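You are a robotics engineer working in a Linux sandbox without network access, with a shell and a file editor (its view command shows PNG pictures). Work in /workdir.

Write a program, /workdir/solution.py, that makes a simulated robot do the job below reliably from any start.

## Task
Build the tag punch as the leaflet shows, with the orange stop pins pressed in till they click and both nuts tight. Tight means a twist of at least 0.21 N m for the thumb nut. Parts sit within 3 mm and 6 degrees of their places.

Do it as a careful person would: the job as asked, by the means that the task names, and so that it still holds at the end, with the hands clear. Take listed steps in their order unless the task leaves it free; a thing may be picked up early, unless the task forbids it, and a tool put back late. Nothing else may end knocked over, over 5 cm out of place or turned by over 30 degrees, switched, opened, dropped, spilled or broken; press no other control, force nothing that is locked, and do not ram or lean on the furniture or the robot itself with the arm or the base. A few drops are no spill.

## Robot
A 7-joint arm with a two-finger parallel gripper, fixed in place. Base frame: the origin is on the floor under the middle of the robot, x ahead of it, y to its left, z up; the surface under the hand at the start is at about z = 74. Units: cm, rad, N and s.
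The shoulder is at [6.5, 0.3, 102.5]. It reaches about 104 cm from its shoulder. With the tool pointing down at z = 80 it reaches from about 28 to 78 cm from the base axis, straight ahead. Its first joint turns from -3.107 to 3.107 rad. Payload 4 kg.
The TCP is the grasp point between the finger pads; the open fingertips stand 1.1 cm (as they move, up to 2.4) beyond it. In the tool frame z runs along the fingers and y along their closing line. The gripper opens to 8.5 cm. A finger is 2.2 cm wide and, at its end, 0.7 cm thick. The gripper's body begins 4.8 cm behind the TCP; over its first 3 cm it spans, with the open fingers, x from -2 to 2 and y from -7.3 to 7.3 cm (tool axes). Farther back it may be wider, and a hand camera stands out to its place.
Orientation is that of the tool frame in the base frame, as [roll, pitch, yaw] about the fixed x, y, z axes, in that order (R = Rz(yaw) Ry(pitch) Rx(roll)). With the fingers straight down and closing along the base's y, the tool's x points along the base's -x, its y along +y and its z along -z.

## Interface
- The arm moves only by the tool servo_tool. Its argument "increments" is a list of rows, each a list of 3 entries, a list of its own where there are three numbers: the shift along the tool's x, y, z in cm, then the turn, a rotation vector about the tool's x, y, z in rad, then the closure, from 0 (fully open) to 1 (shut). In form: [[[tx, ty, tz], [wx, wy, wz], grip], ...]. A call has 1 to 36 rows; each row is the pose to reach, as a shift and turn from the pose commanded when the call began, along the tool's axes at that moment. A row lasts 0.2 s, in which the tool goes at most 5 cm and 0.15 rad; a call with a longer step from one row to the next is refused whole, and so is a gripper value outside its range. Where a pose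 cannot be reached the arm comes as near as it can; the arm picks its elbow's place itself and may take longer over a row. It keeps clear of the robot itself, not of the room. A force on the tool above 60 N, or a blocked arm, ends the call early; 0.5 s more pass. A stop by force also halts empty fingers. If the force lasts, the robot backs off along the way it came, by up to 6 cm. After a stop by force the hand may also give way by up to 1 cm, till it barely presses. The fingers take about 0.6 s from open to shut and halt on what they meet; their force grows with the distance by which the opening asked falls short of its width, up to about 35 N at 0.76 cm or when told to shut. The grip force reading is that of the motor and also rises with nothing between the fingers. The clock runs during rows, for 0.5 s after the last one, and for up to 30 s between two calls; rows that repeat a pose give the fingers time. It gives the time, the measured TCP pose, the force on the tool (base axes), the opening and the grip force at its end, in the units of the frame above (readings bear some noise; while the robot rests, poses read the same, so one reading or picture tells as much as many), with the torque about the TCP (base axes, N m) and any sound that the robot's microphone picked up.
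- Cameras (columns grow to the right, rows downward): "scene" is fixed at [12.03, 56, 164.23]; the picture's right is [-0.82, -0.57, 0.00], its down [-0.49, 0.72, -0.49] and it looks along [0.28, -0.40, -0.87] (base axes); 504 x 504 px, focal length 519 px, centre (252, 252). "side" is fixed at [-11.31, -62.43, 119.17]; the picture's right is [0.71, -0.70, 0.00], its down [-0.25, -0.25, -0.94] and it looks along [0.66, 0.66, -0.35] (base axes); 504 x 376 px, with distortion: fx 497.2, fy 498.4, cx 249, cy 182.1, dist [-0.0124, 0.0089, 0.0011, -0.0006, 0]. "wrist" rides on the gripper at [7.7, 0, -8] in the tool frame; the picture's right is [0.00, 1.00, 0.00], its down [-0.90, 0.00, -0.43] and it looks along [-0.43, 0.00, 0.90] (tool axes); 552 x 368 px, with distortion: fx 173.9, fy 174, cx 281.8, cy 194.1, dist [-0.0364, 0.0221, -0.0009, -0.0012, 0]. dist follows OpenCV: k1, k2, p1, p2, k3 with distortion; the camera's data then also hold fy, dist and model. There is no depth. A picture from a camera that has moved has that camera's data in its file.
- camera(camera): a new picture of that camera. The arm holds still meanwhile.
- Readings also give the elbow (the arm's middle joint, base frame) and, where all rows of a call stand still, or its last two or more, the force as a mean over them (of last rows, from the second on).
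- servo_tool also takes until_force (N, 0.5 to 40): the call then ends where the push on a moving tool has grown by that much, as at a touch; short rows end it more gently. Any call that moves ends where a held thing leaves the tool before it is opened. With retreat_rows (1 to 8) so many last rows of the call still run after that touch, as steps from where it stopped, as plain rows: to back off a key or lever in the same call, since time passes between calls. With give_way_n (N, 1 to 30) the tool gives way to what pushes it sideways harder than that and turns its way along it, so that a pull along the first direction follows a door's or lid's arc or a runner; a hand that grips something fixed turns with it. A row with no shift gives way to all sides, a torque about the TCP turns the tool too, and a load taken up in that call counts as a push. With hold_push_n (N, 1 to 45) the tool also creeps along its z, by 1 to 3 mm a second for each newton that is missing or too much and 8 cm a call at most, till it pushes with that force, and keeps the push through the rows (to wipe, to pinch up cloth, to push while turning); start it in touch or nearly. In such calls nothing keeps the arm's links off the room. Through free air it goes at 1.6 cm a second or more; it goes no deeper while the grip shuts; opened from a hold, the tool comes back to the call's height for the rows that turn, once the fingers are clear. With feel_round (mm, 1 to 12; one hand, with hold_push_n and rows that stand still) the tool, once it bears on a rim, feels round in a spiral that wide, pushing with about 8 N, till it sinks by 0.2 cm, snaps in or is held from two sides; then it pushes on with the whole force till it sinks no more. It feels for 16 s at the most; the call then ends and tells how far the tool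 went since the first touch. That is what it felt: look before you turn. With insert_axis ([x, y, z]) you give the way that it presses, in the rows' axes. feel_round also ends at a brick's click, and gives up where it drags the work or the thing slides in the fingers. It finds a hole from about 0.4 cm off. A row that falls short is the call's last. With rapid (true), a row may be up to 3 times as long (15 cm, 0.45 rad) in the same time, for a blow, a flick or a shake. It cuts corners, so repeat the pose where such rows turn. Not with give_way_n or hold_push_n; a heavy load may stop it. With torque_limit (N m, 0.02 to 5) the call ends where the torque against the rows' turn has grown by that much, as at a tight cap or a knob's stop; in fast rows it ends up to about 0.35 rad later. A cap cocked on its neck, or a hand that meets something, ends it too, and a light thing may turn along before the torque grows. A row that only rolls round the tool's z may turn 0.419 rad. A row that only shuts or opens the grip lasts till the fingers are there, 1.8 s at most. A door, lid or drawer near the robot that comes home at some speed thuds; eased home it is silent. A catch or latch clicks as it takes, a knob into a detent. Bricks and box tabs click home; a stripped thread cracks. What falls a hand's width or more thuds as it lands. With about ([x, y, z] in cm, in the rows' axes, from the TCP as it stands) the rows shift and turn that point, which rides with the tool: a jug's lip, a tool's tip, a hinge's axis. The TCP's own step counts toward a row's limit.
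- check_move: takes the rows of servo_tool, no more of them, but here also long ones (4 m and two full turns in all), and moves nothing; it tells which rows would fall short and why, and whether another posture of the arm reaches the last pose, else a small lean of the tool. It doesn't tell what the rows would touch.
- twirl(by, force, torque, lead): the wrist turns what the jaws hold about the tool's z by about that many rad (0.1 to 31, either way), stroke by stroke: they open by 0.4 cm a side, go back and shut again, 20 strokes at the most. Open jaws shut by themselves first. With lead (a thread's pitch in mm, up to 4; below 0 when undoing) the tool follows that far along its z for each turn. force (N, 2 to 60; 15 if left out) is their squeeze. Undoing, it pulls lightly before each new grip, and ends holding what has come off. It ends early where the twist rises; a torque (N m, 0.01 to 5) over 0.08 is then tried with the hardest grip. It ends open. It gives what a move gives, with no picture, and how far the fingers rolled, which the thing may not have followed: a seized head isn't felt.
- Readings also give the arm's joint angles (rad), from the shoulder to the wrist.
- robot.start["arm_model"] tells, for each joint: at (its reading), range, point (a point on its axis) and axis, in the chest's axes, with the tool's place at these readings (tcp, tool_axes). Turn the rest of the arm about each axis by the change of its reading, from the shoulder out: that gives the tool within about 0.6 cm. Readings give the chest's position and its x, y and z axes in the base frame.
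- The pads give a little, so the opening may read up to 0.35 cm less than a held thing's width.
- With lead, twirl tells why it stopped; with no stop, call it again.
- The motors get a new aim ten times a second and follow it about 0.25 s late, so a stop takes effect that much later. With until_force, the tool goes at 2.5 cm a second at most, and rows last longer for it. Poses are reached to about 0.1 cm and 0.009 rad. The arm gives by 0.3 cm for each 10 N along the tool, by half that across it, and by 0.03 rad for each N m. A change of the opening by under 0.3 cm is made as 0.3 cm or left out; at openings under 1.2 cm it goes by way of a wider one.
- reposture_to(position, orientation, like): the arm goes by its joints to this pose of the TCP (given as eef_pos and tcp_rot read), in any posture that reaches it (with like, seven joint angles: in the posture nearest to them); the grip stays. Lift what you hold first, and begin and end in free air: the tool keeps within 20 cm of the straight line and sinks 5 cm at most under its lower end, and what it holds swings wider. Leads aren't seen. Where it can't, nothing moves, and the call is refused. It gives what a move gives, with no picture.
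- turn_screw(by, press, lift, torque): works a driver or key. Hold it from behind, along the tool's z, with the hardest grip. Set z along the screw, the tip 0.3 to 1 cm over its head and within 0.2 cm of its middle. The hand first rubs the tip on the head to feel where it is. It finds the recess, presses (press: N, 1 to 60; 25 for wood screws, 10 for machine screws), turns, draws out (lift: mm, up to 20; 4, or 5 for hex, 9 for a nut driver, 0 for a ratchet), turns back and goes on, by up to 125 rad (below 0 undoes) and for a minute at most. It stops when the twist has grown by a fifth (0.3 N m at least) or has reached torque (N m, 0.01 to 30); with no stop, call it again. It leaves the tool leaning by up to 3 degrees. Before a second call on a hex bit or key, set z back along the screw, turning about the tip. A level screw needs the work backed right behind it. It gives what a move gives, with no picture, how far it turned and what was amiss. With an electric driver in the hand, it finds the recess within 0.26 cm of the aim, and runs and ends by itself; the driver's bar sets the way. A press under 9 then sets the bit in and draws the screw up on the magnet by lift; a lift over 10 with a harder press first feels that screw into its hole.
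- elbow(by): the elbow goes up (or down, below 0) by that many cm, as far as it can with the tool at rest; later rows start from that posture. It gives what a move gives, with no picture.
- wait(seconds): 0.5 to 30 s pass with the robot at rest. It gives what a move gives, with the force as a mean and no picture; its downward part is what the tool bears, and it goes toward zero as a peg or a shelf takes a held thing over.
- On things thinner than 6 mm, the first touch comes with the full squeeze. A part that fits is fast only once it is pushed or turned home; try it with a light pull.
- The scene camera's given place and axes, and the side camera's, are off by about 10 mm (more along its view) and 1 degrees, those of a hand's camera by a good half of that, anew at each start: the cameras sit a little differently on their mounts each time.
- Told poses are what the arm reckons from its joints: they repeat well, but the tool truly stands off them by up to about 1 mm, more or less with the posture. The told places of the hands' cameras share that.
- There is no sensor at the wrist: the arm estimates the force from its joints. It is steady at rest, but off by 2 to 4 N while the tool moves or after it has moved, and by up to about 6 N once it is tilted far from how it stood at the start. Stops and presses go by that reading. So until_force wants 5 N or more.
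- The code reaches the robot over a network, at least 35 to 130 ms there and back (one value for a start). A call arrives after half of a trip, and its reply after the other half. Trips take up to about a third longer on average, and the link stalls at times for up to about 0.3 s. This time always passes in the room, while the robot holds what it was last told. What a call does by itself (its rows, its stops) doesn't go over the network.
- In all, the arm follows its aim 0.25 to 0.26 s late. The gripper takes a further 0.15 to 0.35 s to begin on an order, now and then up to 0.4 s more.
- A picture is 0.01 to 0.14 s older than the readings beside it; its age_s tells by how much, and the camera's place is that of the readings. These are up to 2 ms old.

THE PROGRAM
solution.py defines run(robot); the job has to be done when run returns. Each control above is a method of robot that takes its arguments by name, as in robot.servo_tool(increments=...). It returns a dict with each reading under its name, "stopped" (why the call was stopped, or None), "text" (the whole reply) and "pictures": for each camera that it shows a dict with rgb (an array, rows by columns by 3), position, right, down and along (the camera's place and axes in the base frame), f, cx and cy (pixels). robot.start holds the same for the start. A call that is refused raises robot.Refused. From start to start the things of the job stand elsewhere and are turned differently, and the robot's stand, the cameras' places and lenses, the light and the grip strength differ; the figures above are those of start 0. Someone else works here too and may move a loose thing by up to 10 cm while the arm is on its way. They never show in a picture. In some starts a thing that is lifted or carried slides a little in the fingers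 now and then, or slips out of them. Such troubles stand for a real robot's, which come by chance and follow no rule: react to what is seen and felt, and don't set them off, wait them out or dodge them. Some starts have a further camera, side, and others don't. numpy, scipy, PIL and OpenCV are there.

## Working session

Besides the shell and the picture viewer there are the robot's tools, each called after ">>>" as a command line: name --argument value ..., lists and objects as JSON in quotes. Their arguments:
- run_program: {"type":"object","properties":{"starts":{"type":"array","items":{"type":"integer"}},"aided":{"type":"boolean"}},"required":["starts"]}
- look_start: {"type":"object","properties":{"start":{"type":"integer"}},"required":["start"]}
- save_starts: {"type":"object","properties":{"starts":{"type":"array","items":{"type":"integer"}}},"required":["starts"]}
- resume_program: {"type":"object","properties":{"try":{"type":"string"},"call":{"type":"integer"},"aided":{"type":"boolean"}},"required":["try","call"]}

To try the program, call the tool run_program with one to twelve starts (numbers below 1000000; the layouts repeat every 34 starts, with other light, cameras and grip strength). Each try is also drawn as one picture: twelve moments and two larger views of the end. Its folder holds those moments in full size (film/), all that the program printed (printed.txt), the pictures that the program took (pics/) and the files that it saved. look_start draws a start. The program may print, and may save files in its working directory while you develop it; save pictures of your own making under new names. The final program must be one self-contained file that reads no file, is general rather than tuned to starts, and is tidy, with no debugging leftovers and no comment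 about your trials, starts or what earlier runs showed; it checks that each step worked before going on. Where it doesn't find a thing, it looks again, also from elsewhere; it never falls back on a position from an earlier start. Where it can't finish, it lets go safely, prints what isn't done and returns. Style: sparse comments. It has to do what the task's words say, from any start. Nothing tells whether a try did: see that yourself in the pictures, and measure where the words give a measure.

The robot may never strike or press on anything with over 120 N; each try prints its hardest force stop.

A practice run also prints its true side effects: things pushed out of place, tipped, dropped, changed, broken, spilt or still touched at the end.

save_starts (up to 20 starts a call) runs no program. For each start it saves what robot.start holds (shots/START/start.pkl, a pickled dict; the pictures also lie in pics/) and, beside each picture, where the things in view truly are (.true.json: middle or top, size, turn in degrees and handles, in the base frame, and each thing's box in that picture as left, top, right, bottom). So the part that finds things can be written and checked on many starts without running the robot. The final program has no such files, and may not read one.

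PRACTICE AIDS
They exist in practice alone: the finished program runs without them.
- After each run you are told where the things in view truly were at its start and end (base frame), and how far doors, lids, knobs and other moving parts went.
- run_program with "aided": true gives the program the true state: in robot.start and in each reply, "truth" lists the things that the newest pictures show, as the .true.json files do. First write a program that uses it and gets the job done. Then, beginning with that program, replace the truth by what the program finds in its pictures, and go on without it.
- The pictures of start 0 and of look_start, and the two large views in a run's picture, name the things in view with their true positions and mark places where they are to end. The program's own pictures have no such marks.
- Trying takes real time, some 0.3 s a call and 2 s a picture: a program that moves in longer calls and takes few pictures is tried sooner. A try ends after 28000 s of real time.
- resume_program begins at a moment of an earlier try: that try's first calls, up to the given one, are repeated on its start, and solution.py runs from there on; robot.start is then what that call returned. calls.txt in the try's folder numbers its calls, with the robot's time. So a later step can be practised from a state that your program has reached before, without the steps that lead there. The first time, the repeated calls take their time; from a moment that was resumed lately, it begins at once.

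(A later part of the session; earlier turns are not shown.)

View /workdir/v/o.png

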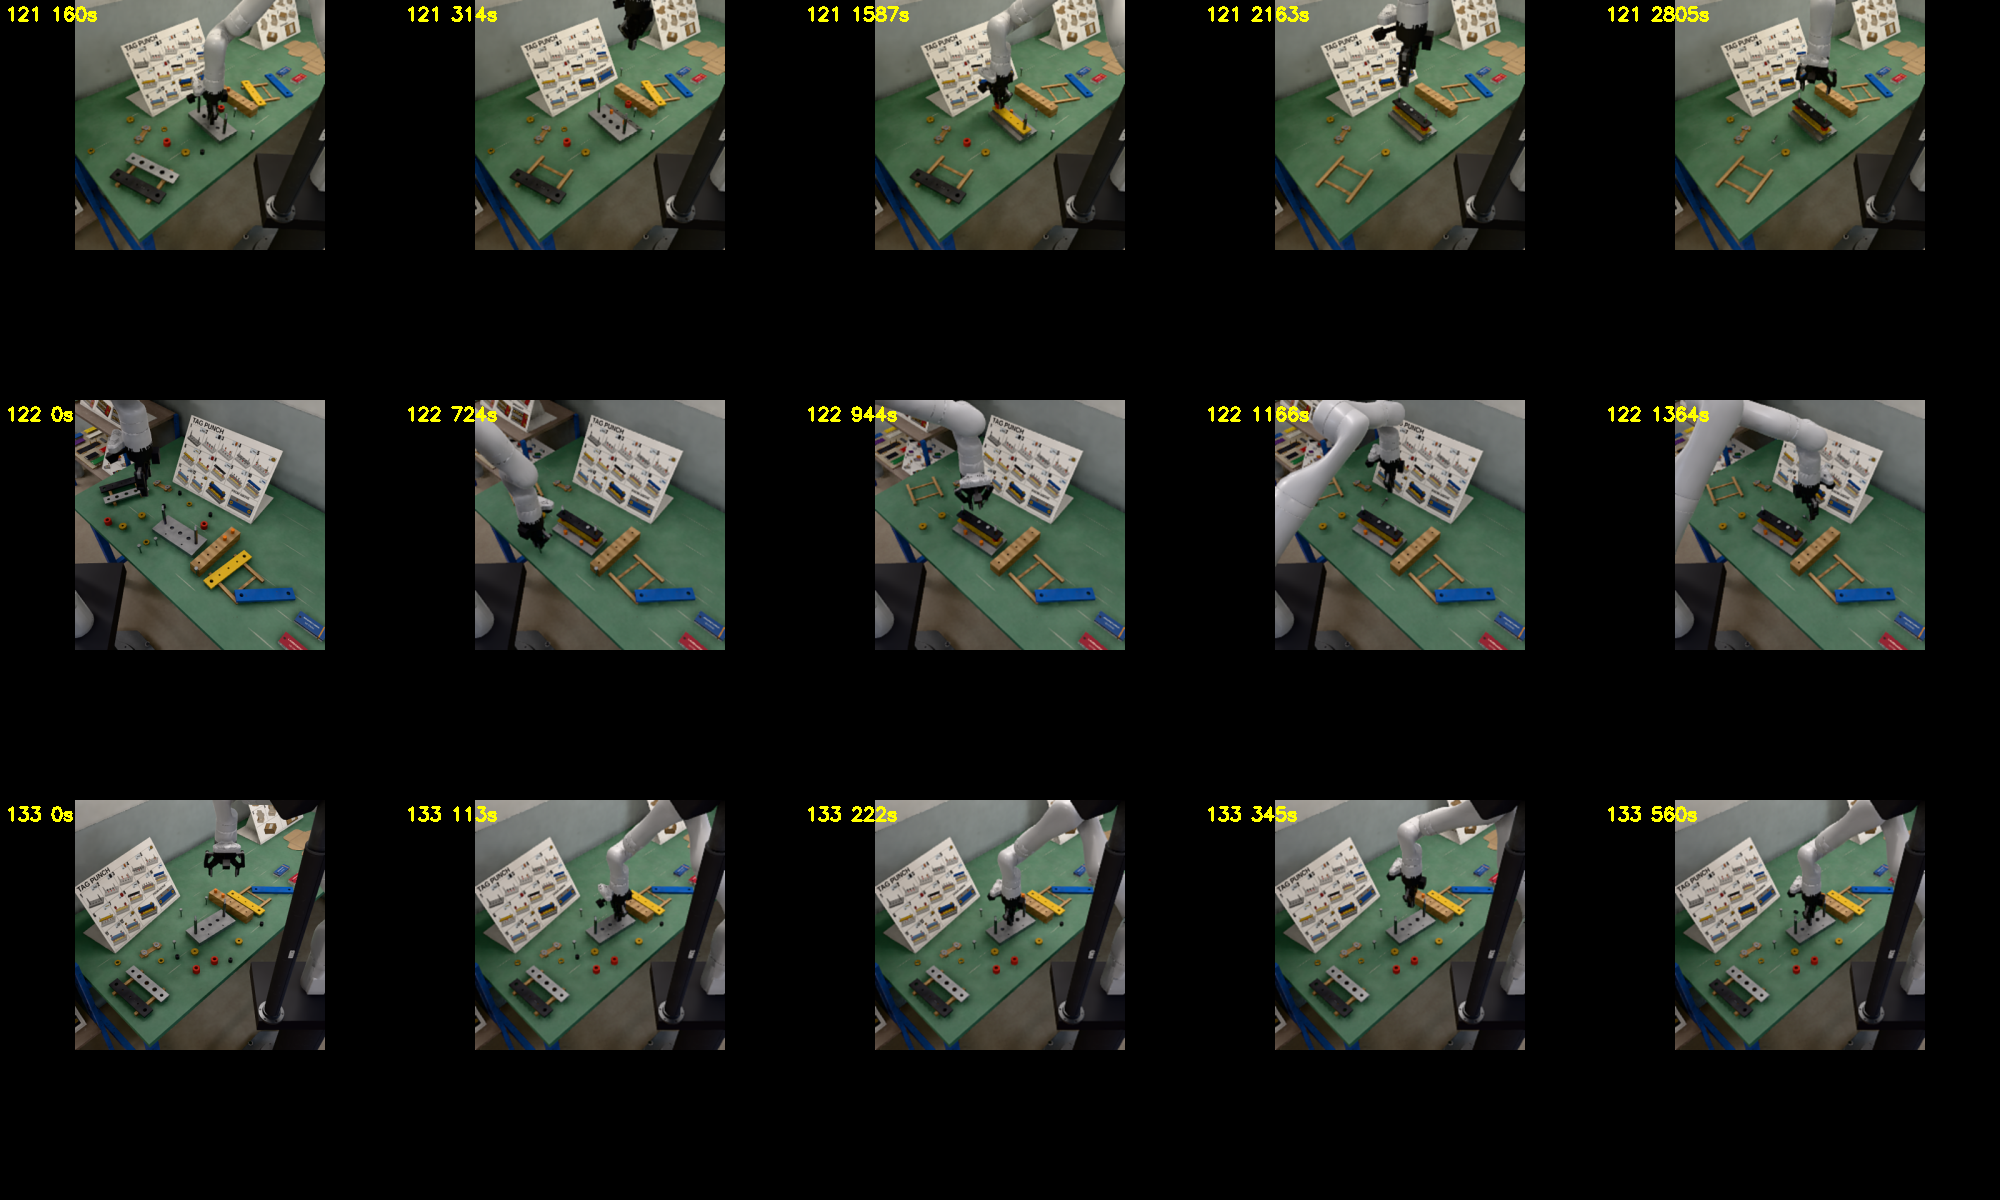

